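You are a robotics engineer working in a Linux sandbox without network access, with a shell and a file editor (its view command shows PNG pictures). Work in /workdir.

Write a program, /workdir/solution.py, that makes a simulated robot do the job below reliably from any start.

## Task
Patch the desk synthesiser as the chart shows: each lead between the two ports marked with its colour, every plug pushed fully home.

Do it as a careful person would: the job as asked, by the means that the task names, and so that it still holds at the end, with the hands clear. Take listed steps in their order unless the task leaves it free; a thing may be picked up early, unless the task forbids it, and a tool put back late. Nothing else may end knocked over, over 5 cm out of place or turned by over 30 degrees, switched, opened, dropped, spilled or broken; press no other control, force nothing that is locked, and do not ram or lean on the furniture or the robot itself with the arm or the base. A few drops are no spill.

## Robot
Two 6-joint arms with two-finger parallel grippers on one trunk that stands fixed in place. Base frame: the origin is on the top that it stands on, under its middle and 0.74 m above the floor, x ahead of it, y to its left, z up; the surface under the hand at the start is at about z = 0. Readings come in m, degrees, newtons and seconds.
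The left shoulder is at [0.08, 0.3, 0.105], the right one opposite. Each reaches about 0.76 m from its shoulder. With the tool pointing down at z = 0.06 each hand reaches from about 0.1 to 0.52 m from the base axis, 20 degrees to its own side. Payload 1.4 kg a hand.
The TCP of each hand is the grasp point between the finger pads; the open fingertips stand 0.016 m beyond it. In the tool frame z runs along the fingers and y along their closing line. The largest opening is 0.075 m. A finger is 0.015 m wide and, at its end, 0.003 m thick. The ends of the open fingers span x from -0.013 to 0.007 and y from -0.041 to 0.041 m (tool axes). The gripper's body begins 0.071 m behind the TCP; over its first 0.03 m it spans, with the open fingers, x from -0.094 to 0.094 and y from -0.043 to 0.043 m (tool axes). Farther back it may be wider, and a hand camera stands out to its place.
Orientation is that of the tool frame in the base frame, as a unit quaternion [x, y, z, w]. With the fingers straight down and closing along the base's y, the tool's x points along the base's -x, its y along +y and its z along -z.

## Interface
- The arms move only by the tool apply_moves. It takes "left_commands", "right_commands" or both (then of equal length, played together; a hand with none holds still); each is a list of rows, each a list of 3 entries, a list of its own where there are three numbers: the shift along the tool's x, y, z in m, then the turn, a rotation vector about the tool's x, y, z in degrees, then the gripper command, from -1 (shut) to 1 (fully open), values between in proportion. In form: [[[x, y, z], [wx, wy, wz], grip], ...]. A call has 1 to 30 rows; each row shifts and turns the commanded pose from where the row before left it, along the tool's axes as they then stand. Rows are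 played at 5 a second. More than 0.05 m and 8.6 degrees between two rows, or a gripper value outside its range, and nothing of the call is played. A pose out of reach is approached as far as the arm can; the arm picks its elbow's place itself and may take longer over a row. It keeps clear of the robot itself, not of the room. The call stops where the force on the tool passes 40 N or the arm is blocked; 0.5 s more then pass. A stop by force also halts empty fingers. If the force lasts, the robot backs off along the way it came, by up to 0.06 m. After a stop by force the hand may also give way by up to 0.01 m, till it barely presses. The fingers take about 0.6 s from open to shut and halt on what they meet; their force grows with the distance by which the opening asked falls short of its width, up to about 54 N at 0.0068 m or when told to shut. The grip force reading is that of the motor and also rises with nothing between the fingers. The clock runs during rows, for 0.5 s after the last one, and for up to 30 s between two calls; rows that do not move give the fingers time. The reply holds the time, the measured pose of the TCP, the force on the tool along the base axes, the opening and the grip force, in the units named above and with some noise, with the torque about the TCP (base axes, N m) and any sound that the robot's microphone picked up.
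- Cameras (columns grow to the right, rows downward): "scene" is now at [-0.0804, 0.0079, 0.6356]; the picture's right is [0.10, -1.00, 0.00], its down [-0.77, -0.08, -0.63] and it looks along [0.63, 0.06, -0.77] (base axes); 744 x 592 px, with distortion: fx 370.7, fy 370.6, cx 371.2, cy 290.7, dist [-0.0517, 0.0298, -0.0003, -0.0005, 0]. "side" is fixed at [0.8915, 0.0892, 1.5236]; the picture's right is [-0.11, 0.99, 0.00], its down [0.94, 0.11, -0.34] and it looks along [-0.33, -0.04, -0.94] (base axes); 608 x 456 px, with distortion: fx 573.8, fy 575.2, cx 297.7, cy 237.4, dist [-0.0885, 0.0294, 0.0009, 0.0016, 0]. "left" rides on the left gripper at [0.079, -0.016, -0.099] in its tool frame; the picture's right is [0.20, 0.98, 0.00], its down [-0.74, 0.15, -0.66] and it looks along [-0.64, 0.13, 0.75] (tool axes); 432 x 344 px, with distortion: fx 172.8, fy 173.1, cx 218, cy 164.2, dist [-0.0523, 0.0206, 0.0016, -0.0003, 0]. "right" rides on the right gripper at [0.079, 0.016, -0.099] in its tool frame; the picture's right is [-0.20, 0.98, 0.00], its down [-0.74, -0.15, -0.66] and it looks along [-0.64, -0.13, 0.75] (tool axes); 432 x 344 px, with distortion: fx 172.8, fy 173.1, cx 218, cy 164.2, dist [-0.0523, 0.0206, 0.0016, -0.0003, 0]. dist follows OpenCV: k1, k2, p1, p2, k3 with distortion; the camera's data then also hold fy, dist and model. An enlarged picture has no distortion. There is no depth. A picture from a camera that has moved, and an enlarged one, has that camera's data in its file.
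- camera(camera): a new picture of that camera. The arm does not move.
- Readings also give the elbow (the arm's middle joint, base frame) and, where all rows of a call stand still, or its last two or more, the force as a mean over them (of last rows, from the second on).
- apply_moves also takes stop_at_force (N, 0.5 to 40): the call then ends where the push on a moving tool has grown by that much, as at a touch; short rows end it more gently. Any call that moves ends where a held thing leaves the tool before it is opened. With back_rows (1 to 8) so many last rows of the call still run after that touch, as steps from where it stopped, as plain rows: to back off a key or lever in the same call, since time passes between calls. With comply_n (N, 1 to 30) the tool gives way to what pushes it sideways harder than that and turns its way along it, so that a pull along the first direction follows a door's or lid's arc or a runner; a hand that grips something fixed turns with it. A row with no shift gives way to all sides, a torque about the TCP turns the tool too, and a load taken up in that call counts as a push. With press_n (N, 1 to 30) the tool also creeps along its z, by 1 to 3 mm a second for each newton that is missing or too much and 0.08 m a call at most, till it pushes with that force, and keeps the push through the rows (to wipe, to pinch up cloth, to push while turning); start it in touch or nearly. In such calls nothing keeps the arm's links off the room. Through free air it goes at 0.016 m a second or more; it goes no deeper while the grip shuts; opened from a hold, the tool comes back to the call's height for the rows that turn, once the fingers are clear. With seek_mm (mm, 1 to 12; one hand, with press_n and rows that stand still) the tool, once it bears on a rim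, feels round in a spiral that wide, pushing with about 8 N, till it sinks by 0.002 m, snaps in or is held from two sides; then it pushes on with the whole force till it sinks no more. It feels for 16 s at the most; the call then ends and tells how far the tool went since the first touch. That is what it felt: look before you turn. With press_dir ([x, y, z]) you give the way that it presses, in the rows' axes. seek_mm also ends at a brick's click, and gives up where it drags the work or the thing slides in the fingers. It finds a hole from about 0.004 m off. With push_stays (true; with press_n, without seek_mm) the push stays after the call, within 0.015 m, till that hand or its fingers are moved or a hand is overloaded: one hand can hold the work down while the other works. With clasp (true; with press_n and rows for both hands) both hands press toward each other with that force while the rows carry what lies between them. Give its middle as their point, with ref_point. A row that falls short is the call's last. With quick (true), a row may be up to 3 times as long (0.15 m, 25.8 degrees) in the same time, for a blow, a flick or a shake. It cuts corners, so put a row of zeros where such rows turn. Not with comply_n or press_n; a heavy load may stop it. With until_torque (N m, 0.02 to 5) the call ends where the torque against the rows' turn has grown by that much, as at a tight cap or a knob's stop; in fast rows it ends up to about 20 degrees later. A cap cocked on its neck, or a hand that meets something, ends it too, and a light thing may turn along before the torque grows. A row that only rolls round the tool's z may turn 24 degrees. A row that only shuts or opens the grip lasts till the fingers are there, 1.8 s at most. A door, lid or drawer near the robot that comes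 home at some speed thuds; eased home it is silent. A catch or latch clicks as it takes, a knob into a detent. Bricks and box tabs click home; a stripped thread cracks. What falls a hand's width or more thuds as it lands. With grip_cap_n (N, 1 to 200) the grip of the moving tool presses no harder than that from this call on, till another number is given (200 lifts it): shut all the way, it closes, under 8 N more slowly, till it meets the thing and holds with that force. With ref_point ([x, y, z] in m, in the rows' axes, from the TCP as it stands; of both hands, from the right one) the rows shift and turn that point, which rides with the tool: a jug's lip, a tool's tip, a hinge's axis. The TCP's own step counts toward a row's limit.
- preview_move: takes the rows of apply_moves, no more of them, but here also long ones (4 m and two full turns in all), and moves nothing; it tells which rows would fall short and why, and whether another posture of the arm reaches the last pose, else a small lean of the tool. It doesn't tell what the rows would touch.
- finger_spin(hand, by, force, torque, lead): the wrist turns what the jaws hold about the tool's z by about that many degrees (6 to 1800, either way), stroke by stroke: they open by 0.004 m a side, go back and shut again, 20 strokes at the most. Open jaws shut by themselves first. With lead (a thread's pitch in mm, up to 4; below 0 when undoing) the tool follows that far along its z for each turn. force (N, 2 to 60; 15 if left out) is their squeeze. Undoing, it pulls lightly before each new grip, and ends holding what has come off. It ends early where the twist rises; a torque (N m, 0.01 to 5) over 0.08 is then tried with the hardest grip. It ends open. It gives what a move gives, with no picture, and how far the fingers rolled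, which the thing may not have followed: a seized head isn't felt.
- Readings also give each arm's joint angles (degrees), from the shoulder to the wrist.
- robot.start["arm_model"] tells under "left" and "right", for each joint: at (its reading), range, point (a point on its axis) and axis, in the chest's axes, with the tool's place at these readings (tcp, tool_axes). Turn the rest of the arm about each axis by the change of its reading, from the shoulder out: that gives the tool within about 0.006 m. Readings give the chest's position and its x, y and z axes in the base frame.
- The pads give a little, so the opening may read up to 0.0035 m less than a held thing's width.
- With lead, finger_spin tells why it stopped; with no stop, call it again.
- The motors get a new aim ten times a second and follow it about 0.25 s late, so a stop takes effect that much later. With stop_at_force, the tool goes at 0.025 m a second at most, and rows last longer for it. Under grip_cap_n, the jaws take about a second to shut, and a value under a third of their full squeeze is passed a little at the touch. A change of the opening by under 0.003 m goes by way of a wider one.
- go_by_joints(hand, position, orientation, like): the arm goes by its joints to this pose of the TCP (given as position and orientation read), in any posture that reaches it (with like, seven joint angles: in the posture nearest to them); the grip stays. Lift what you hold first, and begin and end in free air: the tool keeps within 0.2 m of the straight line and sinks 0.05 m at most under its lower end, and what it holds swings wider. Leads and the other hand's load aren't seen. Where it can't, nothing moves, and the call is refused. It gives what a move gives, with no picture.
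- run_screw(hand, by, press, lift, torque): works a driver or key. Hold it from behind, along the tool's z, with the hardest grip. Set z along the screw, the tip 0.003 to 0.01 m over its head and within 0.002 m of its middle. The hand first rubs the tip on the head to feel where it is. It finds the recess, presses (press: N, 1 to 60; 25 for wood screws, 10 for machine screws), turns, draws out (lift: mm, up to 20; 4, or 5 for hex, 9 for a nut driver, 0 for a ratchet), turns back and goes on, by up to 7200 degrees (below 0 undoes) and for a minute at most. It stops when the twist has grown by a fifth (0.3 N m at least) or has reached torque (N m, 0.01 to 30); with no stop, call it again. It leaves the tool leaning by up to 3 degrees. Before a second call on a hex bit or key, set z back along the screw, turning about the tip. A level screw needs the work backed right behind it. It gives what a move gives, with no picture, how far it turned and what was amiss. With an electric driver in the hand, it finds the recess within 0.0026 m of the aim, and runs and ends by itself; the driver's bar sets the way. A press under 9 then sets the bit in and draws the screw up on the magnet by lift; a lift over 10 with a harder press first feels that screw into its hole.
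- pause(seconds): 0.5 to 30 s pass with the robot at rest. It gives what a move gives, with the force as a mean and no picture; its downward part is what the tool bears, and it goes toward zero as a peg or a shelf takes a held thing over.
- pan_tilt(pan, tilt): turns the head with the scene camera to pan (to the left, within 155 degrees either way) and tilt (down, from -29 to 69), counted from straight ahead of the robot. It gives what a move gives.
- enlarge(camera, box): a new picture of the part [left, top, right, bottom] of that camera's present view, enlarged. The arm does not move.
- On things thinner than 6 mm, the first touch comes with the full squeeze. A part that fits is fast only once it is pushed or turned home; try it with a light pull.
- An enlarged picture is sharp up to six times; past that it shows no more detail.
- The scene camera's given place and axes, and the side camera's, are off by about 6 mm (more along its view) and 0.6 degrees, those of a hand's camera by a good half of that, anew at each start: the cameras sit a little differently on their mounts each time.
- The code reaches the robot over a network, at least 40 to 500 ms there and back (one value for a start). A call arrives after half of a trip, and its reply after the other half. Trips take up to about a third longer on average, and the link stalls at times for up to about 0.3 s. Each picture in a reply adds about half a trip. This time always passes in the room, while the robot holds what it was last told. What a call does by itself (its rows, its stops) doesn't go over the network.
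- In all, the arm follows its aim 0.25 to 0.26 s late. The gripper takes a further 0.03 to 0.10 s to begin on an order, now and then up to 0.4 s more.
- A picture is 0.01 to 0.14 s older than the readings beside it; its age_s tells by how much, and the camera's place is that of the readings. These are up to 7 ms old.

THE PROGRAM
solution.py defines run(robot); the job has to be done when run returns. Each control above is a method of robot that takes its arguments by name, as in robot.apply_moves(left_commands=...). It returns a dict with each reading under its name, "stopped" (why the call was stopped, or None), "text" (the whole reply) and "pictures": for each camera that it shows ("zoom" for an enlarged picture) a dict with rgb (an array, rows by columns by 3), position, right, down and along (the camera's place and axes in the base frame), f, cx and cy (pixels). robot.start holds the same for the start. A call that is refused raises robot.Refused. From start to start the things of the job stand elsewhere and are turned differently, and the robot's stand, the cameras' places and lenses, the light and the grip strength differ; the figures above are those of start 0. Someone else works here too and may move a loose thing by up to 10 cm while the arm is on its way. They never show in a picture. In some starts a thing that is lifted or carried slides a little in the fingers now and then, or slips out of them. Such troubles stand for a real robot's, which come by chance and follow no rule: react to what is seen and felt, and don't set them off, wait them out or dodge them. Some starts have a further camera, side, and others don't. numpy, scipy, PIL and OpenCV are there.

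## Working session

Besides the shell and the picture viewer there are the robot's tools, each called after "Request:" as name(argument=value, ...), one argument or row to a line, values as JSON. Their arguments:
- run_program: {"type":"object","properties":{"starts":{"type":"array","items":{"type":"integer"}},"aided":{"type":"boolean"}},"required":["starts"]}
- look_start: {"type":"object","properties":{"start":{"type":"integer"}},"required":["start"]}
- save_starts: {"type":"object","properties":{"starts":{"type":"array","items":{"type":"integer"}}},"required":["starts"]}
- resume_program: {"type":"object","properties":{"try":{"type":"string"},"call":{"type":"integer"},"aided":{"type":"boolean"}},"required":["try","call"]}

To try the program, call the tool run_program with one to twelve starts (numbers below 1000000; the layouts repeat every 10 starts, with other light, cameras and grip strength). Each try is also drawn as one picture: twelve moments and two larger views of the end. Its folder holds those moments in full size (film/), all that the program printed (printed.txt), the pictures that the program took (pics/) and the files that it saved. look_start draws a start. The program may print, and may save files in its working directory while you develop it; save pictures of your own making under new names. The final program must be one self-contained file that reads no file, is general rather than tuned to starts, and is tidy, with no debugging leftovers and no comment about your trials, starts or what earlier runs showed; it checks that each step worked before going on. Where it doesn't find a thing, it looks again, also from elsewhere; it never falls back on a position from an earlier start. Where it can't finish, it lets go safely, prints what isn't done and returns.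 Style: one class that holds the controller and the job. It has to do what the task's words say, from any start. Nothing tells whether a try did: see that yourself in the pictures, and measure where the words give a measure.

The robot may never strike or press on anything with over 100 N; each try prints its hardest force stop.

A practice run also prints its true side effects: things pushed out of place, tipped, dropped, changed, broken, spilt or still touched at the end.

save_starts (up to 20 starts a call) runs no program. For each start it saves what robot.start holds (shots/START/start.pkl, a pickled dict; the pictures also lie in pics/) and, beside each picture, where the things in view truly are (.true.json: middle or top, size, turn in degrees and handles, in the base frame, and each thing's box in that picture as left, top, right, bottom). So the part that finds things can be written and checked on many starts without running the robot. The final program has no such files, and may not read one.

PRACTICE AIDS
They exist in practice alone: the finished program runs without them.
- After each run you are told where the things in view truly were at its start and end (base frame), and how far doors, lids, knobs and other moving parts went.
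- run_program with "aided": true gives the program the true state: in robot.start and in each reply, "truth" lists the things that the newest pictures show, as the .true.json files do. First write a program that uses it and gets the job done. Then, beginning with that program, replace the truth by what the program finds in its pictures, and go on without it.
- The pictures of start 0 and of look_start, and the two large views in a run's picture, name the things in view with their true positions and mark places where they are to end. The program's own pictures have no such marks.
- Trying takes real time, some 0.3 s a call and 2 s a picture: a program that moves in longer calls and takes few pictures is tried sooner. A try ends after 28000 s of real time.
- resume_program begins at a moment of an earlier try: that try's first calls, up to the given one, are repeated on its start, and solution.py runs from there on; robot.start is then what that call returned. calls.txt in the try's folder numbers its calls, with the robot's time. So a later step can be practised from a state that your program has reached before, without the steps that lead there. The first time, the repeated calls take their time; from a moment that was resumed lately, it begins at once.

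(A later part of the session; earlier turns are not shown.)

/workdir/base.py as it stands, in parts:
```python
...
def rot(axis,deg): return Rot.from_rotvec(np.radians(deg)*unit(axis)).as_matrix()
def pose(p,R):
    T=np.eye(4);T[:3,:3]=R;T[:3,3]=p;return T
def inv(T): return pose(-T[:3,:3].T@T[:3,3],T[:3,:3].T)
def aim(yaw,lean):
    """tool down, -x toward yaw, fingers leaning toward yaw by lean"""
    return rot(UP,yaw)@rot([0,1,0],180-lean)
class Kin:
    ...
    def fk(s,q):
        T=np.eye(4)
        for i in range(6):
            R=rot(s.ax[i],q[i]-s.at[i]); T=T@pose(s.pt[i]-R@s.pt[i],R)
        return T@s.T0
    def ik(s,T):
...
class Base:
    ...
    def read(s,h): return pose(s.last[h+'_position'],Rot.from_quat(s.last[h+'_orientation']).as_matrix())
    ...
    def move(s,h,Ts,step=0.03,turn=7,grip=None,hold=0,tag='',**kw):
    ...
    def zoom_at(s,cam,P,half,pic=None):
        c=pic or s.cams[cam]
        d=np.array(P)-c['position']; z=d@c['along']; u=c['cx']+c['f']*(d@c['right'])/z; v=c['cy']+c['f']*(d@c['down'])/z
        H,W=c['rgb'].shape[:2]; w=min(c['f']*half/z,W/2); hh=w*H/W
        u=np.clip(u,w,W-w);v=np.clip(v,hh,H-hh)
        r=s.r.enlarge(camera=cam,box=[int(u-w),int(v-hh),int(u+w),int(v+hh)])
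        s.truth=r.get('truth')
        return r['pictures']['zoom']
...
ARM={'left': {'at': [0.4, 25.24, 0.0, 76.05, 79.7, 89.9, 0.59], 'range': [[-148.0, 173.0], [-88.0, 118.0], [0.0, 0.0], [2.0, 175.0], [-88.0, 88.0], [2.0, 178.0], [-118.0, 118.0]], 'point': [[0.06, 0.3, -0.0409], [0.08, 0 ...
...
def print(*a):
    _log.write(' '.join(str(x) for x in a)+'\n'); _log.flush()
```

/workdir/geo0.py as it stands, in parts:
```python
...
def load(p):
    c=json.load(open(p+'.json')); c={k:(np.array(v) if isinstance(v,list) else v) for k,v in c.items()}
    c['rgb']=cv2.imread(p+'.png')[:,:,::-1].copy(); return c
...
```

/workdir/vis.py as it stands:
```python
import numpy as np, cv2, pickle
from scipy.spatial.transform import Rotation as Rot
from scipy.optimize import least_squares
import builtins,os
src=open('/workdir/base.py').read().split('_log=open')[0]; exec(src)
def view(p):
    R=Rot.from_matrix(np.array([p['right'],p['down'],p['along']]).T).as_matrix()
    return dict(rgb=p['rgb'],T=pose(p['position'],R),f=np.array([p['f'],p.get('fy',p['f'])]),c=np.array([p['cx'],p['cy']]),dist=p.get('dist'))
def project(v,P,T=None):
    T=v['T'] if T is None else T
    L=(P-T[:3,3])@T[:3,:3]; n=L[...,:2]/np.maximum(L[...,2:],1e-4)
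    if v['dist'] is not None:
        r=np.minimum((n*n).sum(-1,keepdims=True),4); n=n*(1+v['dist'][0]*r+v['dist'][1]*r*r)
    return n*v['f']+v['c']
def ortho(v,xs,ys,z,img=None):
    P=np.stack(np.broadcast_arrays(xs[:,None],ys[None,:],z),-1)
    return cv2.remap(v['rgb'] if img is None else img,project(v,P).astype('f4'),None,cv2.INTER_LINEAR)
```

View /workdir/start0/pics/000_side.png

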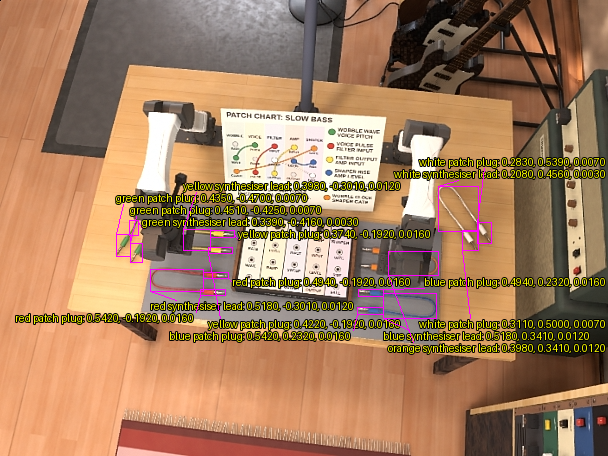

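View /workdir/start0/pics/000_scene.png

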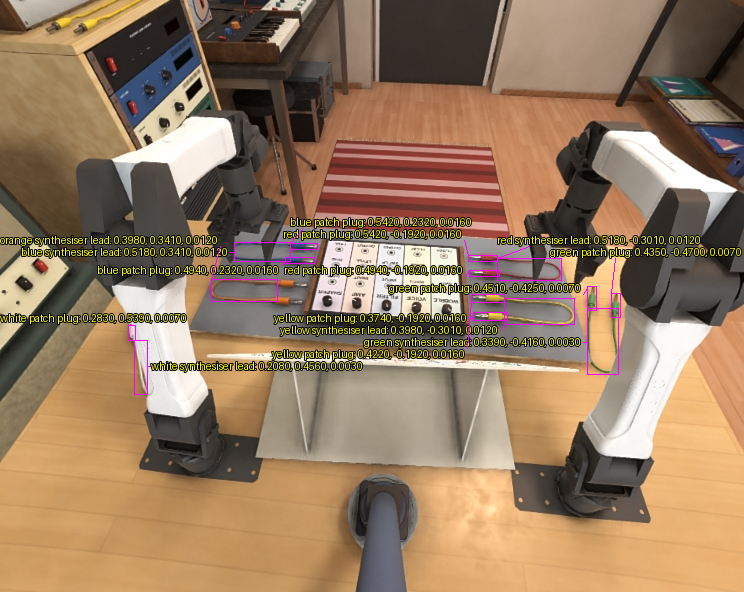

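```bash
cd /workdir && cat tools.py && python3 tools.py tmp/m.png 3 560x445 runs/006_start2/pics/005_zoom.png runs/006_start2/pics/013_zoom.png runs/006_start2/pics/014_right.png runs/006_start2/pics/015_zoom.png runs/006_start3/pics/02[14]_zoom.png; cat runs/006_start3/log.txt | cut -c1-330
```

```text
import cv2,numpy as np,sys
def mont(files,out,cols=3,size=None,labels=True):
    ims=[cv2.imread(f) if isinstance(f,str) else f for f in files]
    if size is None: size=(max(i.shape[1] for i in ims),max(i.shape[0] for i in ims))
    T=[]
    for k,i in enumerate(ims):
        s=min(size[0]/i.shape[1],size[1]/i.shape[0])
        j=cv2.resize(i,(int(i.shape[1]*s),int(i.shape[0]*s)),interpolation=cv2.INTER_AREA if s<1 else cv2.INTER_CUBIC)
        c=np.zeros((size[1],size[0],3),np.uint8); c[:j.shape[0],:j.shape[1]]=j
        if labels and isinstance(files[k],str): cv2.putText(c,files[k].split('/')[-1],(3,14),0,0.5,(0,255,255),1)
        T.append(c)
    while len(T)%cols: T.append(np.zeros_like(T[0]))
    cv2.imwrite(out,np.vstack([np.hstack(T[i:i+cols]) for i in range(0,len(T),cols)]))
if __name__=='__main__':
    mont(sys.argv[4:],sys.argv[1],int(sys.argv[2]),tuple(map(int,sys.argv[3].split('x'))))
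3.4 hover right p [ 0.4214 -0.2149  0.0713] err [-0.6 -1.1 -4.8] [-0.4  0.6  0.3] F [3.3, 0.1, -1.8] w 0.0379 0.1 q [-7.4 26.5 97.3 62.3 54.9 80.5]  
5.3 down right p [ 0.4228 -0.2138  0.0258] err [0.8 0.  3.7] [-0.4 -0.5  0.3] F [-0.1, 0.3, 2.7] w 0.0379 0.4 q [ -7.3  30.1 103.2  51.7  54.6  80.7]  
6.4 shut right p [ 0.4235 -0.2141  0.0255] err [ 1.5 -0.3  3.4] [-0.2 -0.7  0.2] F [-0.8, -0.3, 2.8] w 0.0127 51.9 q [ -7.4  30.2 103.2  51.4  54.5  80.6]  
     local [12.4 -0.5 20.6] lean 35.8 [([0.374, -0.192, 0.016], 90), ([0.423, -0.192, 0.016], 90)]
7.9 lift right p [ 0.4196 -0.2141  0.089 ] err [-2.4 -0.3 -7.1] [0.1 0.9 0.2] F [1.6, 0.1, -2.3] w 0.0127 51.7 q [-7.5 25.1 95.5 65.8 54.5 80.6]  
     local [12.  -0.3 21.1] lean 36.1 [([0.371, -0.192, 0.016], 90), ([0.419, -0.192, 0.079], 90)]
15.8 over right p [0.4993 0.0162 0.1249] err [-3.7 -3.8 -0.1] [0.  0.5 0.3] F [-7.4, -4.0, -2.3] w 0.0129 52.2 q [ 27.1  32.5  74.4  30.9  52.8 -33.1]  
     local [11.8  1.4 19.4] lean 53.9 [([0.449, -0.178, 0.028], 60), ([0.5, 0.025, 0.104], 1)]
16.7 adj right p [0.5038 0.0153 0.1221] err [-2.2  0.3  4.1] [0.1 0.1 0. ] F [3.2, 2.2, 2.2] w 0.0129 51.7 q [ 26.8  33.1  74.3  30.   52.7 -33.3]  
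     local [11.4  3.7 22. ] lean 54.1 [([0.449, -0.179, 0.028], 59), ([0.503, 0.027, 0.1], 1)]
17.5 adj right p [0.5043 0.0086 0.1149] err [-1.7  0.6 -0.1] [-0.4  0.5 -0.3] F [0.7, -0.1, 0.6] w 0.0129 51.9 q [ 26.1  33.1  75.6  29.7  52.7 -33.8]  
     local [11.7  2.9 21. ] lean 53.5 [([0.449, -0.178, 0.028], 59), ([0.504, 0.019, 0.093], 1)]
18.4 adj right p [0.5042 0.0088 0.1151] err [-0.8 -0.2 -3.9] [-0.4  0.6 -0.2] F [-0.3, 0.1, -0.4] w 0.0129 52.1 q [ 26.2  33.1  75.6  29.7  52.7 -33.8]  
     local [11.9  2.7 21. ] lean 53.5 [([0.449, -0.178, 0.028], 59), ([0.504, 0.019, 0.093], 1)]
19.9  right p [0.5043 0.0087 0.1115] err [-0.7 -0.3 -1.5] [-0.3  0.4 -0.2] F [5.7, 3.1, 2.1] w 0.0129 51.5 q [ 26.1  33.1  76.5  28.7  52.7 -33.8]  
     local [11.5  2.9 20.7] lean 53.6 [([0.449, -0.178, 0.028], 59), ([0.504, 0.019, 0.09], 1)]
38.4 seek right p [0.5089 0.0154 0.1042] err [ 3.9  6.4 -8.8] [ 7.6 -6.8  2.8] F [-6.2, -6.2, 11.4] w 0.0126 52.3 q [ 25.   30.4  89.2   8.6  46.9 -33.6]  ['the right tool went since the first touch: [0.0024, 0.0022, -0.0023]']
     local [ 8.5  1.1 18.9] lean 63.1 [([0.449, -0.178, 0.028], 59), ([0.512, 0.028, 0.088], 10)]
39.9 open right p [0.5133 0.0144 0.0929] err [  4.4  -1.  -11.3] [-1.7  0.  -1.4] F [-0.4, 0.1, 0.4] w 0.0298 0.1 q [ 25.4  31.5  88.9   8.6  49.2 -33.8] stopped in row 1 (right hand): the force on the tool passed its limit at 40 N (the readings are from after the stop); the commanded pose is now the measured one ['stops so far:
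     local [14.9 15.9 34.5] lean 61.5 [([0.446, -0.176, 0.029], 57), ([0.506, 0.04, 0.062], 90)]
41.0 back right p [ 0.5028 -0.0332  0.1216] err [ 2.1 -0.7 -6.6] [-0.6  0.5 -0.3] F [5.1, 2.5, -0.4] w 0.0298 0.1 q [ 20.4  24.5  91.6  16.8  46.  -38.3]  ['stops so far: 1, the hardest at 40 N']
     local [15.5 19.6 91.1] lean 60.8 [([0.446, -0.176, 0.029], 57), ([0.506, 0.04, 0.062], 90)]
```

View /workdir/tmp/m.png

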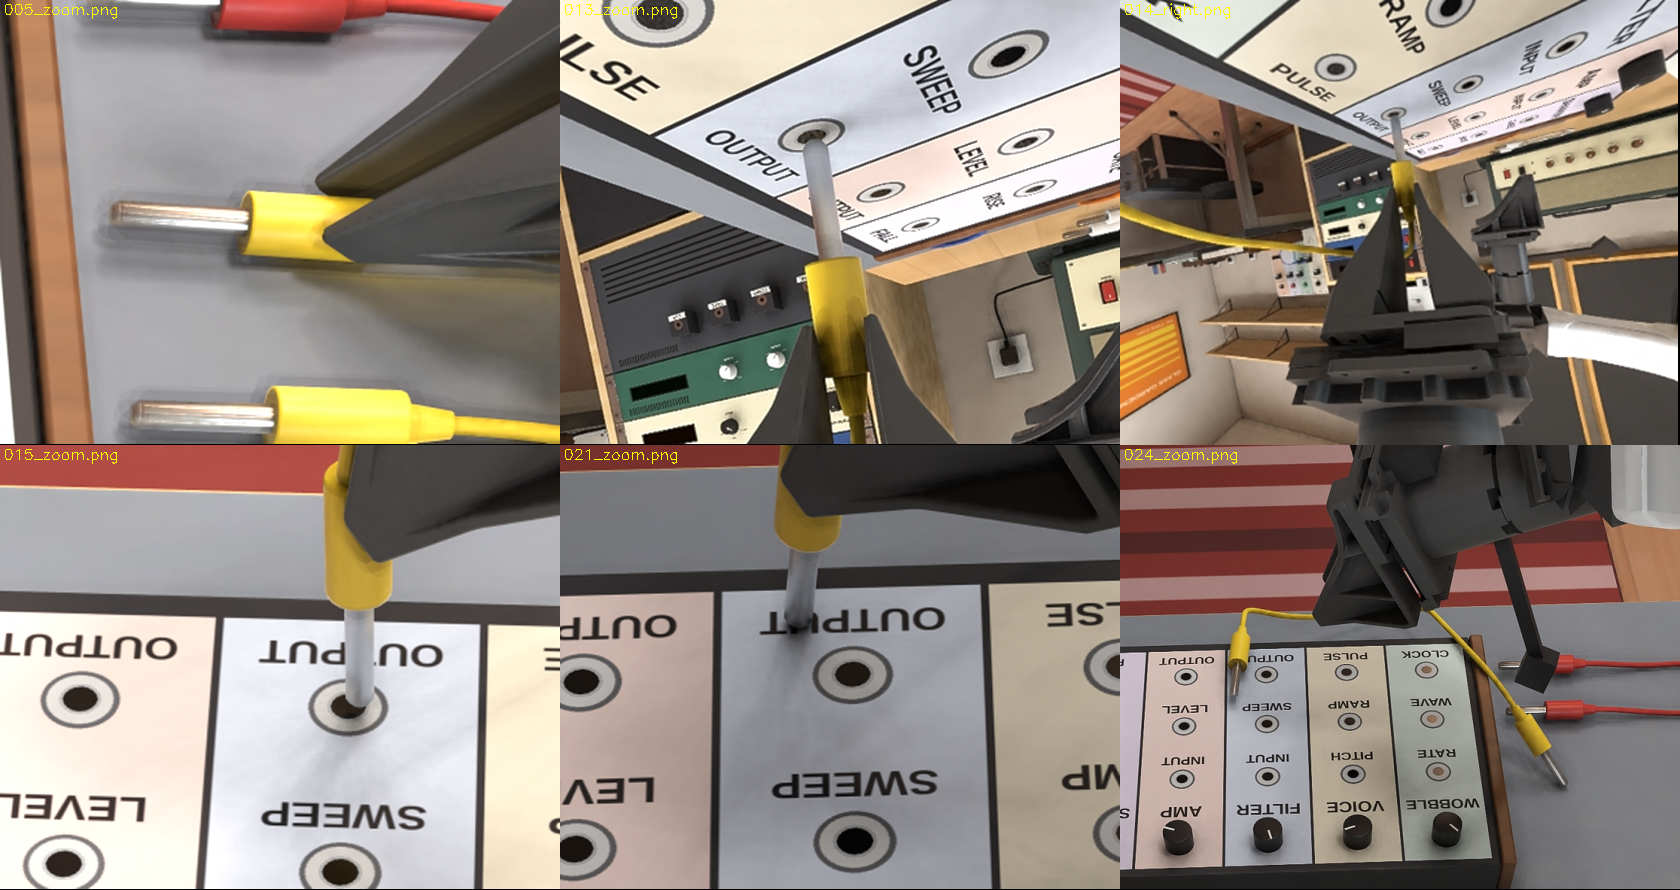

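```bash
cd /workdir && cat > e6.py <<'E'
def run(robot):
    import os
    b=Base(robot); b.cams=dict(robot.start['pictures'])
    print(os.getcwd(), os.path.exists('/workdir/base.py'))
    D=[]
    def mv(h,T,**k):
        b.move(h,T,**k); D.append((h,b.cmd[h].copy(),b.read(h),b.q(h),b.last[h+'_ft_force'],b.last[h+'_moment'],k.get('tag'),b.last['time']))
    h='right';K=b.kin[h]
    T0=pose([0.48,-0.04,0.14],aim(70,50))
    mv(h,T0,tag='base'); q=K.ik(T0)
    for s,n in ((1,35),(-1,50),(1,50)):
        for i in range(n):
            q=q+s*np.array([0.04,0.06,0.06,0.06,0.06,0.06]); mv(h,K.fk(q),tag='ramp')
    for i in range(10): mv(h,K.fk(q),tag='still')
    for amp in (1.5,):
      for rep in range(10):
        q=q+np.random.normal(size=6)*0.5
        mv(h,[K.fk(q+amp*np.array([.4,1,.8,.5,.6,.4])*(1-i/28)*np.cos(i*np.pi/2)) for i in range(29)],tag='dither')
    pickle.dump(D,open('data.pkl','wb'))
E
cat base.py e6.py > solution.py; python3 tools.py tmp/m.png 4 440x350 shots/{0,1,2,3,4,5,6,7,8,9,11,15}/pics/000_scene.png
```

```text
(no output)
```

Request:
run_program(
  starts=[2,3],
)

```text
start 2: the program ran to its end; ended at 192 s after 156 calls; force stops 0; side effects: none; picture: runs/008_start2/film.png
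truly, at the start (base frame, m): green synthesiser lead middle [0.222, -0.467, 0.003]; green patch plug middle [0.334, -0.466, 0.007], turned 54.0 degrees; green patch plug middle [0.324, -0.513, 0.007], turned -78.0 degrees; red synthesiser lead middle [0.518, -0.301, 0.012]; red patch plug middle [0.494, -0.192, 0.016], turned 155.0 degrees; red patch plug middle [0.542, -0.192, 0.016], turned 25.0 degrees; yellow synthesiser lead middle [0.398, -0.301, 0.012]; yellow patch plug middle [0.374, -0.192, 0.016], turned 148.0 degrees; yellow patch plug middle [0.422, -0.192, 0.016], turned 32.0 degrees; blue synthesiser lead middle [0.518, 0.341, 0.012]; blue patch plug middle [0.542, 0.232, 0.016], turned -24.0 degrees; blue patch plug middle [0.494, 0.232, 0.016], turned -149.0 degrees; white synthesiser lead middle [0.29, 0.57, 0.003]; white patch plug middle [0.401, 0.562, 0.007], turned 50.0 degrees; white patch plug middle [0.388, 0.516, 0.007], turned -82.0 degrees; orange synthesiser lead middle [0.398, 0.341, 0.012]
truly, at the end (base frame, m): green synthesiser lead middle [0.222, -0.467, 0.003]; green patch plug middle [0.334, -0.466, 0.007], turned 54.0 degrees; green patch plug middle [0.324, -0.513, 0.007], turned -78.0 degrees; red synthesiser lead middle [0.518, -0.301, 0.012]; red patch plug middle [0.494, -0.192, 0.016], turned 155.0 degrees; red patch plug middle [0.542, -0.192, 0.016], turned 25.0 degrees; yellow synthesiser lead middle [0.398, -0.301, 0.012]; yellow patch plug middle [0.374, -0.192, 0.016], turned 148.0 degrees; yellow patch plug middle [0.422, -0.192, 0.016], turned 32.0 degrees; blue synthesiser lead middle [0.518, 0.341, 0.012]; blue patch plug middle [0.542, 0.232, 0.016], turned -24.0 degrees; blue patch plug middle [0.494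, 0.232, 0.016], turned -149.0 degrees; white synthesiser lead middle [0.29, 0.57, 0.003]; white patch plug middle [0.401, 0.562, 0.007], turned 50.0 degrees; white patch plug middle [0.388, 0.516, 0.007], turned -82.0 degrees; orange synthesiser lead middle [0.398, 0.341, 0.012]

start 3: the program ran to its end; ended at 196 s after 156 calls; force stops 0; side effects: none; picture: runs/008_start3/film.png
truly, at the start (base frame, m): green synthesiser lead middle [0.221, -0.539, 0.003]; green patch plug middle [0.299, -0.46, 0.007], turned 100.0 degrees; green patch plug middle [0.325, -0.5, 0.007], turned -32.0 degrees; red synthesiser lead middle [0.518, -0.301, 0.012]; red patch plug middle [0.494, -0.192, 0.016], turned 155.0 degrees; red patch plug middle [0.542, -0.192, 0.016], turned 25.0 degrees; yellow synthesiser lead middle [0.398, -0.301, 0.012]; yellow patch plug middle [0.374, -0.192, 0.016], turned 148.0 degrees; yellow patch plug middle [0.422, -0.192, 0.016], turned 32.0 degrees; blue synthesiser lead middle [0.518, 0.341, 0.012]; blue patch plug middle [0.542, 0.232, 0.016], turned -24.0 degrees; blue patch plug middle [0.494, 0.232, 0.016], turned -149.0 degrees; white synthesiser lead middle [0.095, 0.46, 0.003]; white patch plug middle [0.194, 0.514, 0.007], turned 82.0 degrees; white patch plug middle [0.207, 0.467, 0.007], turned -50.0 degrees; orange synthesiser lead middle [0.398, 0.341, 0.012]
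truly, at the end (base frame, m): green synthesiser lead middle [0.221, -0.539, 0.003]; red synthesiser lead middle [0.518, -0.301, 0.012]; red patch plug middle [0.494, -0.192, 0.016], turned 155.0 degrees; red patch plug middle [0.542, -0.192, 0.016], turned 25.0 degrees; yellow synthesiser lead middle [0.398, -0.301, 0.012]; yellow patch plug middle [0.374, -0.192, 0.016], turned 148.0 degrees; yellow patch plug middle [0.422, -0.192, 0.016], turned 32.0 degrees; blue synthesiser lead middle [0.518, 0.341, 0.012]; blue patch plug middle [0.542, 0.232, 0.016], turned -24.0 degrees; blue patch plug middle [0.494, 0.232, 0.016], turned -149.0 degrees; white synthesiser lead middle [0.095, 0.46, 0.003]; white patch plug middle [0.194, 0.514, 0.007], turned 82.0 degrees; white patch plug middle [0.207, 0.467, 0.007], turned -50.0 degrees; orange synthesiser lead middle [0.398, 0.341, 0.012]; orange patch plug middle [0.422, 0.232, 0.016], turned -32.0 degrees; orange patch plug middle [0.374, 0.232, 0.016], turned -148.0 degrees
```

View /workdir/tmp/m.png

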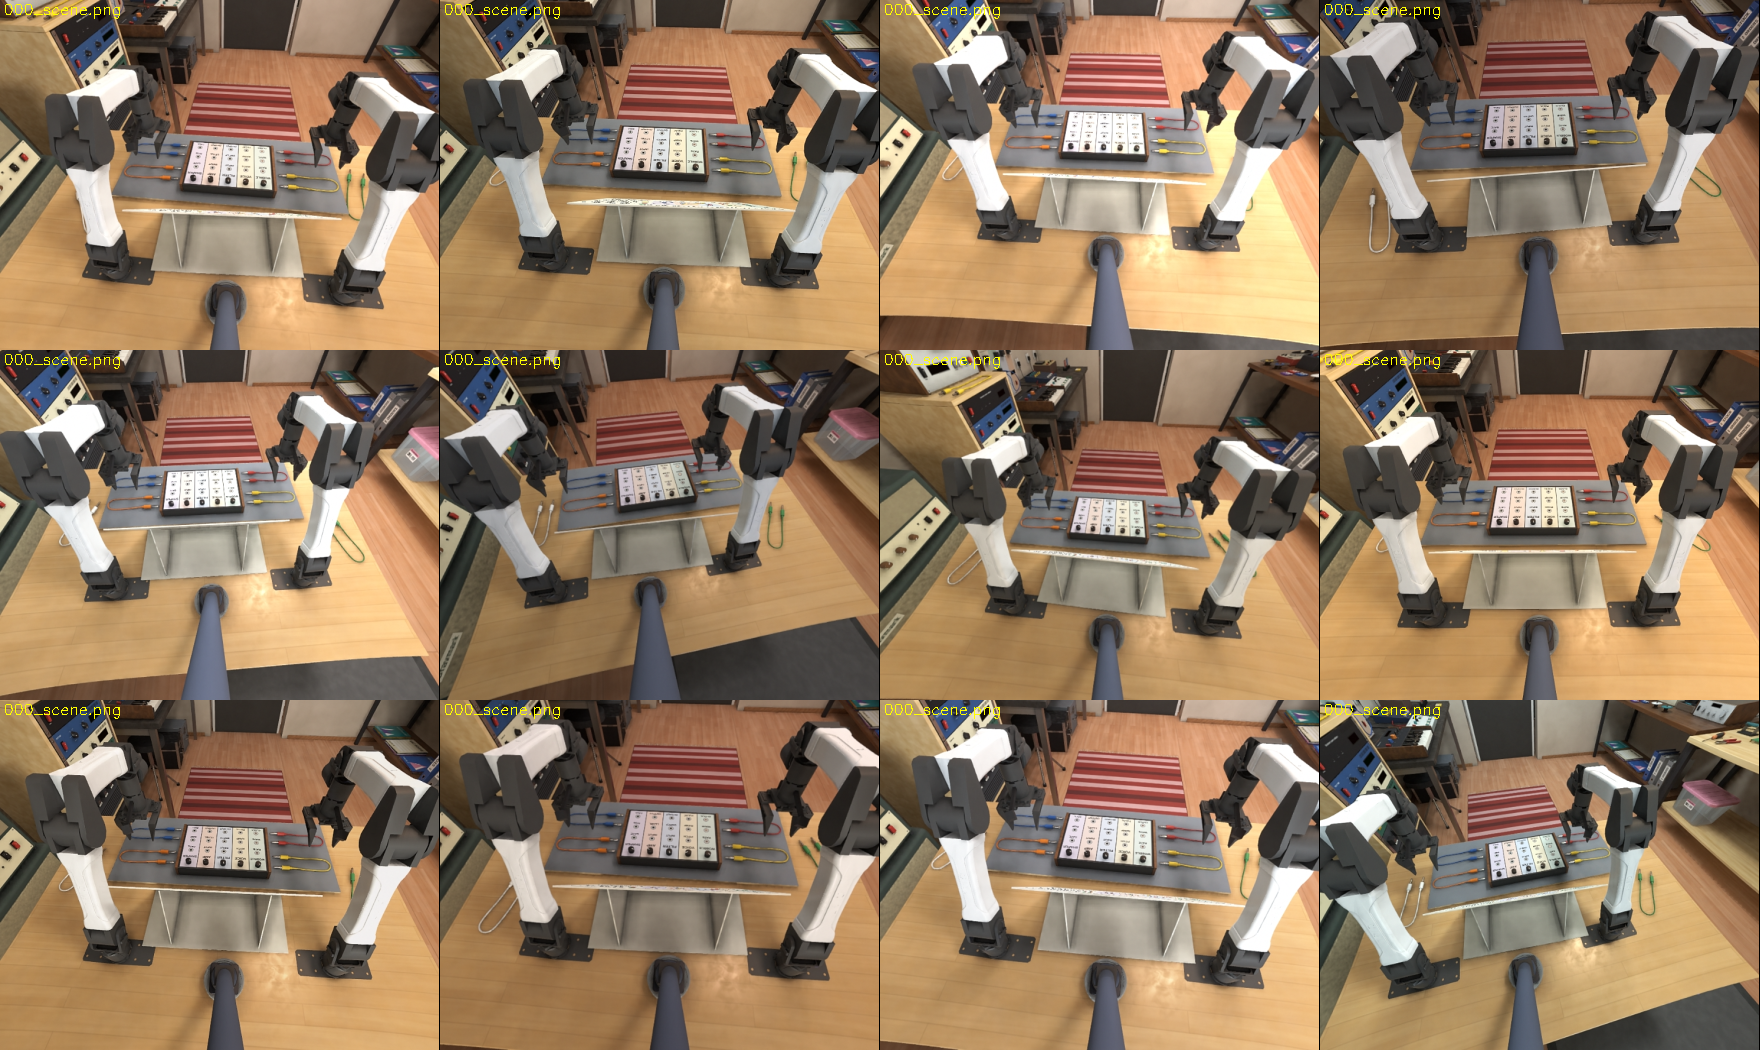

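```bash
cd /workdir && head -1 runs/008_start2/log.txt; python3 -c "import matplotlib; print(matplotlib.__version__)"; cat > plot.py <<'E'
import numpy as np,cv2
def plot(ys,w=560,h=220,title='',xs=None):
    im=np.full((h,w,3),255,np.uint8); ys=[np.asarray(y,float) for y in ys]
    lo=min(np.nanmin(y) for y in ys);hi=max(np.nanmax(y) for y in ys)+1e-9
    for y,c in zip(ys,[(200,0,0),(0,0,220),(0,150,0),(0,150,200),(150,0,150),(0,0,0)]):
        x=np.linspace(0,1,len(y)) if xs is None else (np.array(xs)-min(xs))/(np.ptp(xs)+1e-9)
        p=np.c_[40+x*(w-50),h-10-(y-lo)/(hi-lo)*(h-30)].astype(np.int32)
        cv2.polylines(im,[p],0,c,1,16)
        for a in p: cv2.circle(im,tuple(map(int,a)),1,c,-1)
    cv2.putText(im,'%.2f %s'%(hi,title),(0,14),0,0.45,(0,0,0));cv2.putText(im,'%.2f'%lo,(0,h-4),0,0.45,(0,0,0))
    return im
E
python3 - <<'E'
from vis import *
from plot import plot
K=Kin(ARM['right'],np.array([0,0,.105]))
cols=[]
for st in (2,3):
    D=pickle.load(open(f'runs/008_start{st}/data.pkl','rb'))
    qc=np.array([K.ik(d[1]) for d in D]);q=np.array([K.ik(d[2]) for d in D]);qr=np.array([d[3] for d in D])
    cols.append(np.vstack([plot([qc[:,j],q[:,j],qr[:,j]],760,170,'j%d'%(j+1)) for j in range(6)]))
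    print((q-qc)[-10:].round(2)); print([ (1000*(d[2][:3,3]-d[1][:3,3])).round(1) for d in D[-10:]])
cv2.imwrite('tmp/m.png',np.hstack(cols))
E
```

```text
/workdir/runs/008_start2 True
[[-0.06  0.22  0.15 -0.18  0.25 -0.04]
 [-0.04  0.05  0.44 -0.64  0.1  -0.03]
 [-0.13  0.31  0.28 -0.11  0.09  0.04]
 [-0.05  0.18  0.47 -0.12  0.16 -0.04]
 [-0.06  0.08  0.3   0.04  0.07 -0.05]
 [-0.18 -0.01  0.31 -0.25  0.22 -0.  ]
 [-0.24  0.31  0.1  -0.07  0.07 -0.23]
 [-0.18  0.23  0.31  0.15  0.16 -0.15]
 [-0.19  0.17  0.32 -0.11  0.18 -0.17]
 [-0.18  0.33  0.01  0.11 -0.08 -0.21]]
[array([ 0.7, -1. , -2.6]), array([ 0.9, -0.3, -2.1]), array([ 0. , -1.4, -4.1]), array([-0.8, -1.4, -4.2]), array([-0.8, -1.2, -2.6]), array([ 0.9, -1.9, -1.5]), array([ 1.3, -2. , -3.1]), array([-0.5, -2.4, -4.1]), array([ 0.4, -2.1, -3.3]), array([ 0.4, -1.4, -2.8])]
[[ 0.03  0.38 -0.19  0.07  0.08  0.12]
 [ 0.03  0.21  0.13 -0.42  0.08  0.15]
 [ 0.17  0.31  0.19 -0.38  0.13  0.14]
 [ 0.03  0.28  0.15 -0.41 -0.01 -0.  ]
 [ 0.12  0.2  -0.14 -0.33  0.    0.13]
 [ 0.    0.59 -0.16 -0.04  0.03  0.07]
 [ 0.09  0.31  0.48 -0.62  0.28  0.23]
 [ 0.13  0.38  0.1  -0.54  0.23  0.18]
 [ 0.06  0.3  -0.02  0.1   0.09  0.01]
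 [ 0.01  0.53  0.03  0.07  0.17  0.06]]
[array([ 0.4,  0.3, -2.1]), array([ 0.8,  0.5, -1.9]), array([-0.1,  1.2, -3. ]), array([ 0.7,  0.6, -2.4]), array([ 1. ,  1.6, -0.2]), array([ 0.8,  0.3, -3.6]), array([ 0.2,  0.2, -4.6]), array([ 1.2,  1.2, -2.9]), array([-0.4,  0.1, -2.5]), array([-0.1, -0.4, -4.6])]Traceback (most recent call last):
  File "<string>", line 1, in <module>
    import matplotlib; print(matplotlib.__version__)
    ^^^^^^^^^^^^^^^^^
ModuleNotFoundError: No module named 'matplotlib'
```

View /workdir/tmp/m.png

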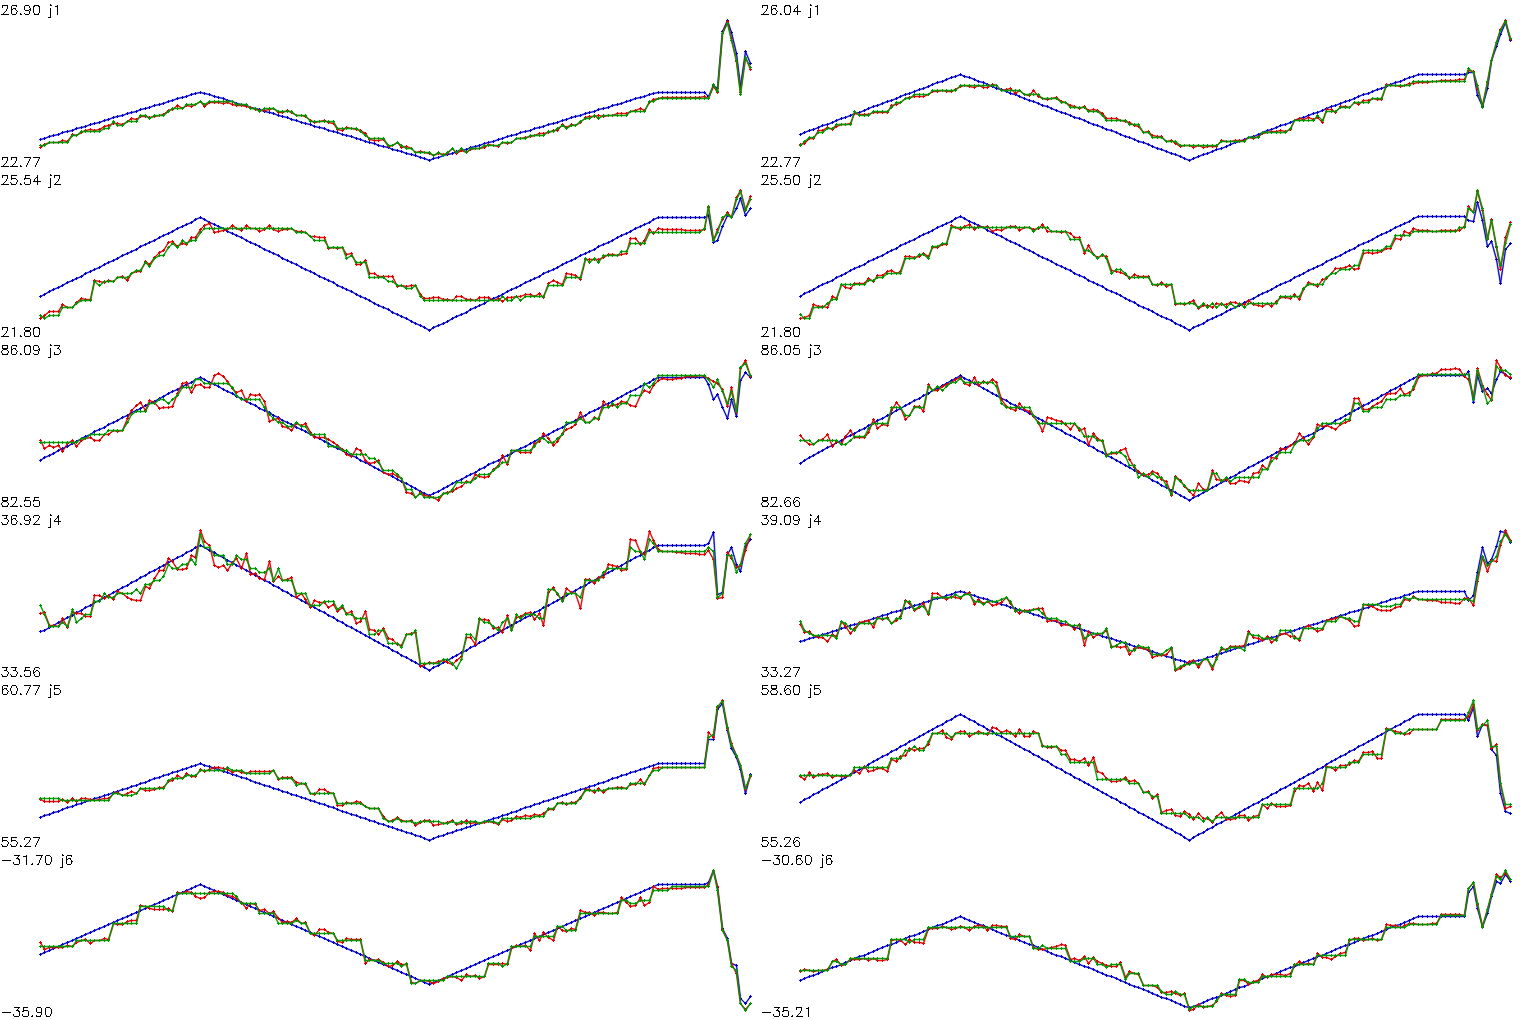

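```bash
cd /workdir && python3 - <<'E'
from vis import *
from plot import plot
cols=[]
for st in (2,3):
    K=Kin(pickle.load(open(f'shots/{st}/start.pkl','rb'))['arm_model']['right'],np.array([0,0,.105]))
    D=pickle.load(open(f'runs/008_start{st}/data.pkl','rb'))
    e=np.array([d[2][:3,3]-d[1][:3,3] for d in D])*1000
    f=np.array([K.fk(d[3])[:3,3]-d[1][:3,3] for d in D])*1000
    r=np.array([np.degrees(Rot.from_matrix(d[2][:3,:3]@d[1][:3,:3].T).as_rotvec()) for d in D])
    r2=np.array([np.degrees(Rot.from_matrix(K.fk(d[3])[:3,:3]@d[1][:3,:3].T).as_rotvec()) for d in D])
    cols.append(np.vstack([plot([e[:,j],f[:,j]],700,140,'xyz'[j]) for j in range(3)]+[plot([r[:,j],r2[:,j]],700,140,'r'+'xyz'[j]) for j in range(3)]))
    print((e-f).std(0),(r-r2).std(0),np.diff(e,axis=0)[:130].std(0))
cv2.imwrite('tmp/m.png',np.hstack(cols))
D=pickle.load(open(f'runs/007_start2/data.pkl','rb'))
for h,p,i in D['views'][:8]:
    M=inv(D['moves'][i][2])@view(p)['T']; print(M[:3,3]*1000,np.degrees(Rot.from_matrix(M[:3,:3]).as_rotvec()),p['position'],p['along'])
s=pickle.load(open(f'shots/2/start.pkl','rb')); print({k:v for k,v in s.items() if k.startswith(('right','chest'))})
E
```

```text
[0.2154 0.2667 0.3333] [0.0529 0.0625 0.0678] [0.5758 0.4511 1.0994]
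[0.2136 0.2401 0.3262] [0.0483 0.0691 0.0639] [0.6243 0.4168 1.1   ]
[  78.9573   16.2793 -100.1616] [-29.3996 -35.9997  96.7889] [ 0.3987 -0.0318  0.2778] [ 0.3038 -0.3793 -0.874 ]
[  79.2069   16.0425 -100.4515] [-29.6537 -36.2602  96.8163] [ 0.3466 -0.2472  0.2623] [ 0.6472  0.7311 -0.216 ]
[  78.8153   16.3976 -100.6264] [-29.4329 -36.0798  96.7676] [ 0.4048 -0.0131  0.257 ] [ 0.3799 -0.0597 -0.9231]
[  78.802    16.5473 -100.6896] [-29.5323 -36.2148  96.8575] [ 0.3369 -0.2521  0.179 ] [ 0.6665  0.7388 -0.0998]
[  78.7767   16.3712 -100.583 ] [-29.3511 -36.1721  96.7973] [ 0.4732 -0.0251  0.344 ] [ 0.1327 -0.0716 -0.9885]
[  78.8303   15.5348 -100.0767] [-29.8295 -36.1627  96.8134] [ 0.3331 -0.2271  0.1455] [0.6066 0.7911 0.0786]
[  78.5679   16.6232 -100.6994] [-29.5021 -36.2021  96.6999] [ 0.4595 -0.0197  0.34  ] [ 0.1748 -0.341  -0.9237]
[  78.8094   16.2761 -100.4985] [-29.5845 -36.1974  96.8085] [ 0.338  -0.2306  0.2123] [ 0.7394  0.6467 -0.1871]
{'right_position': [0.3974, -0.2959, 0.1206], 'right_orientation': [0.0, 1.0, 0.003, -0.014], 'right_ft_force': [0.0, 0.9, -1.0], 'right_moment': [-0.01, 0.0, 0.04], 'right_gripper_width': 0.0754, 'right_grasp_force': 0.1, 'right_joint angles': [0.4, 26.2, 0.0, 73.5, 81.9, 89.7, 0.5], 'right_elbow': [0.1989, -0.3015, 0.3403], 'chest position': [0.0002, -0.0, 0.105], 'chest axes': [[1.0, 0.0, 0.0], [0.0, 1.0, 0.0], [0.0, 0.0, 1.0]]}
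```

View /workdir/tmp/m.png

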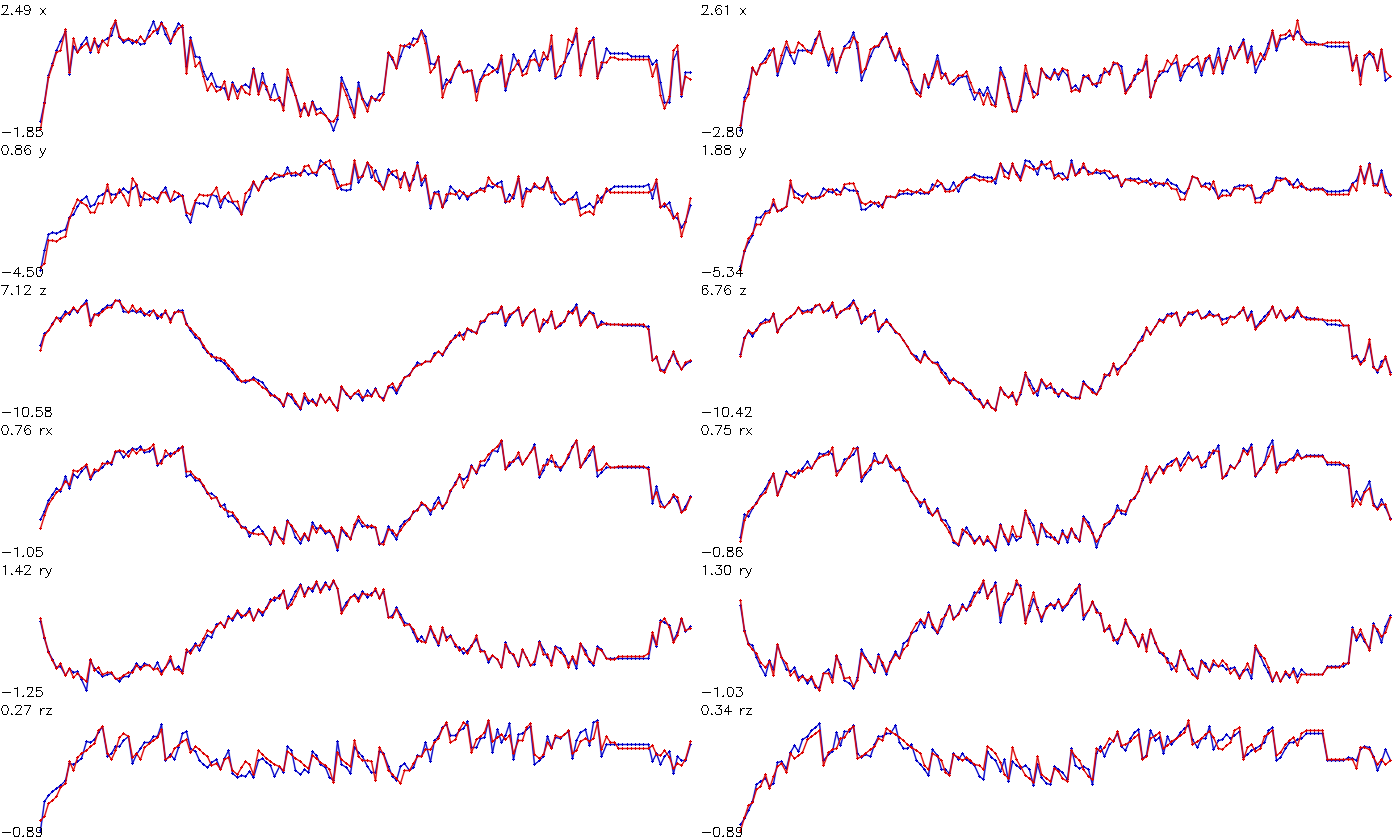

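```bash
cd /workdir && cat > e7.py <<'E'
def run(robot):
    b=Base(robot); b.cams=dict(robot.start['pictures'])
    D={'scene':[b.zoom_at('scene',[0.43,0.02,0.055],0.17),b.zoom_at('scene',[0.12,0.27,0.2],0.13),b.zoom_at('scene',[0.12,-0.27,0.2],0.13),b.zoom_at('side',[0.3,0.0,0.1],0.4)],'views':[],'moves':[]}
    for h,sg in (('right',-1),('left',1)):
        K=b.kin[h]; home=b.cmd[h].copy()
        def jm(q,**k):
            q0=K.ik(b.cmd[h]); m=int(abs(q-q0).max()/4)+1
            b.move(h,[K.fk(q0+(q-q0)*(i+1)/m) for i in range(m)],turn=8.5,step=0.049,**k)
        for q2,q3 in ((10,85),(25,65),(42,45)):
            for az in np.arange(0,56,2.0):
                jm(np.array([az,q2,q3,40,90,0.]),tag='az%d'%az)
                if az-b.q(h)[0]>0.9: break
            print('LIMIT',h,q2,az,b.q(h))
            jm(np.array([0,q2,q3,40,90,0.]))
        jm(K.ik(pose([0.46,sg*0.24,0.16],aim(-sg*118,15)@rot([1,0,0],0))) if 0 else np.array([5,28,62,62,70,-112.]))
        D['views'].append((h,robot.camera(camera=h)['pictures'][h],b.read(h)))
        jm(K.ik(home))
    pickle.dump(D,open('data.pkl','wb'))
E
cat base.py e7.py > solution.py
```

```text
(no output)
```

Request:
run_program(
  starts=[0,1,5],
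)

```text
start 0: the program ran to its end; ended at 225 s after 184 calls; force stops 0; side effects: none; picture: runs/009_start0/film.png
truly, at the start (base frame, m): green synthesiser lead middle [0.339, -0.416, 0.003]; green patch plug middle [0.451, -0.425, 0.007], turned 63.0 degrees; green patch plug middle [0.435, -0.47, 0.007], turned -102.0 degrees; red synthesiser lead middle [0.518, -0.301, 0.012]; red patch plug middle [0.494, -0.192, 0.016], turned 136.0 degrees; red patch plug middle [0.542, -0.192, 0.016], turned 34.0 degrees; yellow synthesiser lead middle [0.398, -0.301, 0.012]; yellow patch plug middle [0.374, -0.192, 0.016], turned 134.0 degrees; yellow patch plug middle [0.422, -0.192, 0.016], turned 49.0 degrees; blue synthesiser lead middle [0.518, 0.341, 0.012]; blue patch plug middle [0.542, 0.232, 0.016], turned -33.0 degrees; blue patch plug middle [0.494, 0.232, 0.016], turned -132.0 degrees; white synthesiser lead middle [0.208, 0.456, 0.003]; white patch plug middle [0.283, 0.539, 0.007], turned 102.0 degrees; white patch plug middle [0.311, 0.5, 0.007], turned -30.0 degrees; orange synthesiser lead middle [0.398, 0.341, 0.012]
truly, at the end (base frame, m): green synthesiser lead middle [0.339, -0.416, 0.003]; green patch plug middle [0.451, -0.425, 0.007], turned 63.0 degrees; green patch plug middle [0.435, -0.47, 0.007], turned -102.0 degrees; red synthesiser lead middle [0.518, -0.301, 0.012]; red patch plug middle [0.494, -0.192, 0.016], turned 136.0 degrees; red patch plug middle [0.542, -0.192, 0.016], turned 34.0 degrees; yellow synthesiser lead middle [0.398, -0.301, 0.012]; yellow patch plug middle [0.374, -0.192, 0.016], turned 134.0 degrees; yellow patch plug middle [0.422, -0.192, 0.016], turned 49.0 degrees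; blue synthesiser lead middle [0.518, 0.341, 0.012]; blue patch plug middle [0.542, 0.232, 0.016], turned -33.0 degrees; blue patch plug middle [0.494, 0.232, 0.016], turned -132.0 degrees; white synthesiser lead middle [0.208, 0.456, 0.003]; white patch plug middle [0.283, 0.539, 0.007], turned 102.0 degrees; white patch plug middle [0.311, 0.5, 0.007], turned -30.0 degrees; orange synthesiser lead middle [0.398, 0.341, 0.012]

start 1: the program ran to its end; ended at 213 s after 184 calls; force stops 0; side effects: none; picture: runs/009_start1/film.png
truly, at the start (base frame, m): green synthesiser lead middle [0.344, -0.442, 0.003]; green patch plug middle [0.454, -0.455, 0.007], turned 47.0 degrees; green patch plug middle [0.439, -0.501, 0.007], turned -85.0 degrees; red synthesiser lead middle [0.522, -0.288, 0.012]; red patch plug middle [0.498, -0.179, 0.016], turned 155.0 degrees; red patch plug middle [0.546, -0.179, 0.016], turned 25.0 degrees; yellow synthesiser lead middle [0.402, -0.288, 0.012]; yellow patch plug middle [0.378, -0.178, 0.016], turned 148.0 degrees; yellow patch plug middle [0.426, -0.178, 0.016], turned 32.0 degrees; blue synthesiser lead middle [0.523, 0.355, 0.012]; blue patch plug middle [0.547, 0.245, 0.016], turned -25.0 degrees; blue patch plug middle [0.499, 0.245, 0.016], turned -149.0 degrees; white synthesiser lead middle [0.342, 0.575, 0.003]; white patch plug middle [0.449, 0.543, 0.007], turned 38.0 degrees; white patch plug middle [0.426, 0.501, 0.007], turned -95.0 degrees; orange synthesiser lead middle [0.403, 0.355, 0.012]
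truly, at the end (base frame, m): green synthesiser lead middle [0.344, -0.442, 0.003]; green patch plug middle [0.454, -0.455, 0.007], turned 47.0 degrees; green patch plug middle [0.439, -0.501, 0.007], turned -85.0 degrees; red synthesiser lead middle [0.522, -0.288, 0.012]; red patch plug middle [0.498, -0.179, 0.016], turned 155.0 degrees; red patch plug middle [0.546, -0.179, 0.016], turned 25.0 degrees; yellow synthesiser lead middle [0.402, -0.288, 0.012]; yellow patch plug middle [0.378, -0.178, 0.016], turned 148.0 degrees; yellow patch plug middle [0.426, -0.178, 0.016], turned 32.0 degrees; blue synthesiser lead middle [0.523, 0.355, 0.012]; blue patch plug middle [0.547, 0.245, 0.016], turned -25.0 degrees; blue patch plug middle [0.499, 0.245, 0.016], turned -149.0 degrees; white synthesiser lead middle [0.342, 0.575, 0.003]; white patch plug middle [0.449, 0.543, 0.007], turned 38.0 degrees; white patch plug middle [0.426, 0.501, 0.007], turned -95.0 degrees; orange synthesiser lead middle [0.403, 0.355, 0.012]

start 5: the program ran to its end; ended at 212 s after 184 calls; force stops 0; side effects: none; picture: runs/009_start5/film.png
truly, at the start (base frame, m): green synthesiser lead middle [0.14, -0.508, 0.003]; green patch plug middle [0.247, -0.541, 0.007], turned 37.0 degrees; green patch plug middle [0.223, -0.583, 0.007], turned -95.0 degrees; red synthesiser lead middle [0.518, -0.401, 0.012]; red patch plug middle [0.494, -0.292, 0.016], turned 155.0 degrees; red patch plug middle [0.542, -0.292, 0.016], turned 25.0 degrees; yellow synthesiser lead middle [0.398, -0.401, 0.012]; yellow patch plug middle [0.374, -0.292, 0.016], turned 148.0 degrees; yellow patch plug middle [0.422, -0.292, 0.016], turned 32.0 degrees; blue synthesiser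 lead middle [0.518, 0.241, 0.012]; blue patch plug middle [0.542, 0.132, 0.016], turned -24.0 degrees; blue patch plug middle [0.494, 0.132, 0.016], turned -149.0 degrees; white synthesiser lead middle [0.306, 0.388, 0.003]; white patch plug middle [0.416, 0.404, 0.007], turned 63.0 degrees; white patch plug middle [0.413, 0.356, 0.007], turned -70.0 degrees; orange synthesiser lead middle [0.398, 0.241, 0.012]
truly, at the end (base frame, m): green synthesiser lead middle [0.14, -0.508, 0.003]; green patch plug middle [0.247, -0.541, 0.007], turned 37.0 degrees; green patch plug middle [0.223, -0.583, 0.007], turned -95.0 degrees; red synthesiser lead middle [0.518, -0.401, 0.012]; red patch plug middle [0.494, -0.292, 0.016], turned 155.0 degrees; red patch plug middle [0.542, -0.292, 0.016], turned 25.0 degrees; yellow synthesiser lead middle [0.398, -0.401, 0.012]; yellow patch plug middle [0.374, -0.292, 0.016], turned 148.0 degrees; yellow patch plug middle [0.422, -0.292, 0.016], turned 32.0 degrees; blue synthesiser lead middle [0.518, 0.241, 0.012]; blue patch plug middle [0.542, 0.132, 0.016], turned -24.0 degrees; blue patch plug middle [0.494, 0.132, 0.016], turned -149.0 degrees; white synthesiser lead middle [0.306, 0.388, 0.003]; white patch plug middle [0.416, 0.404, 0.007], turned 63.0 degrees; white patch plug middle [0.413, 0.356, 0.007], turned -70.0 degrees; orange synthesiser lead middle [0.398, 0.241, 0.012]
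```

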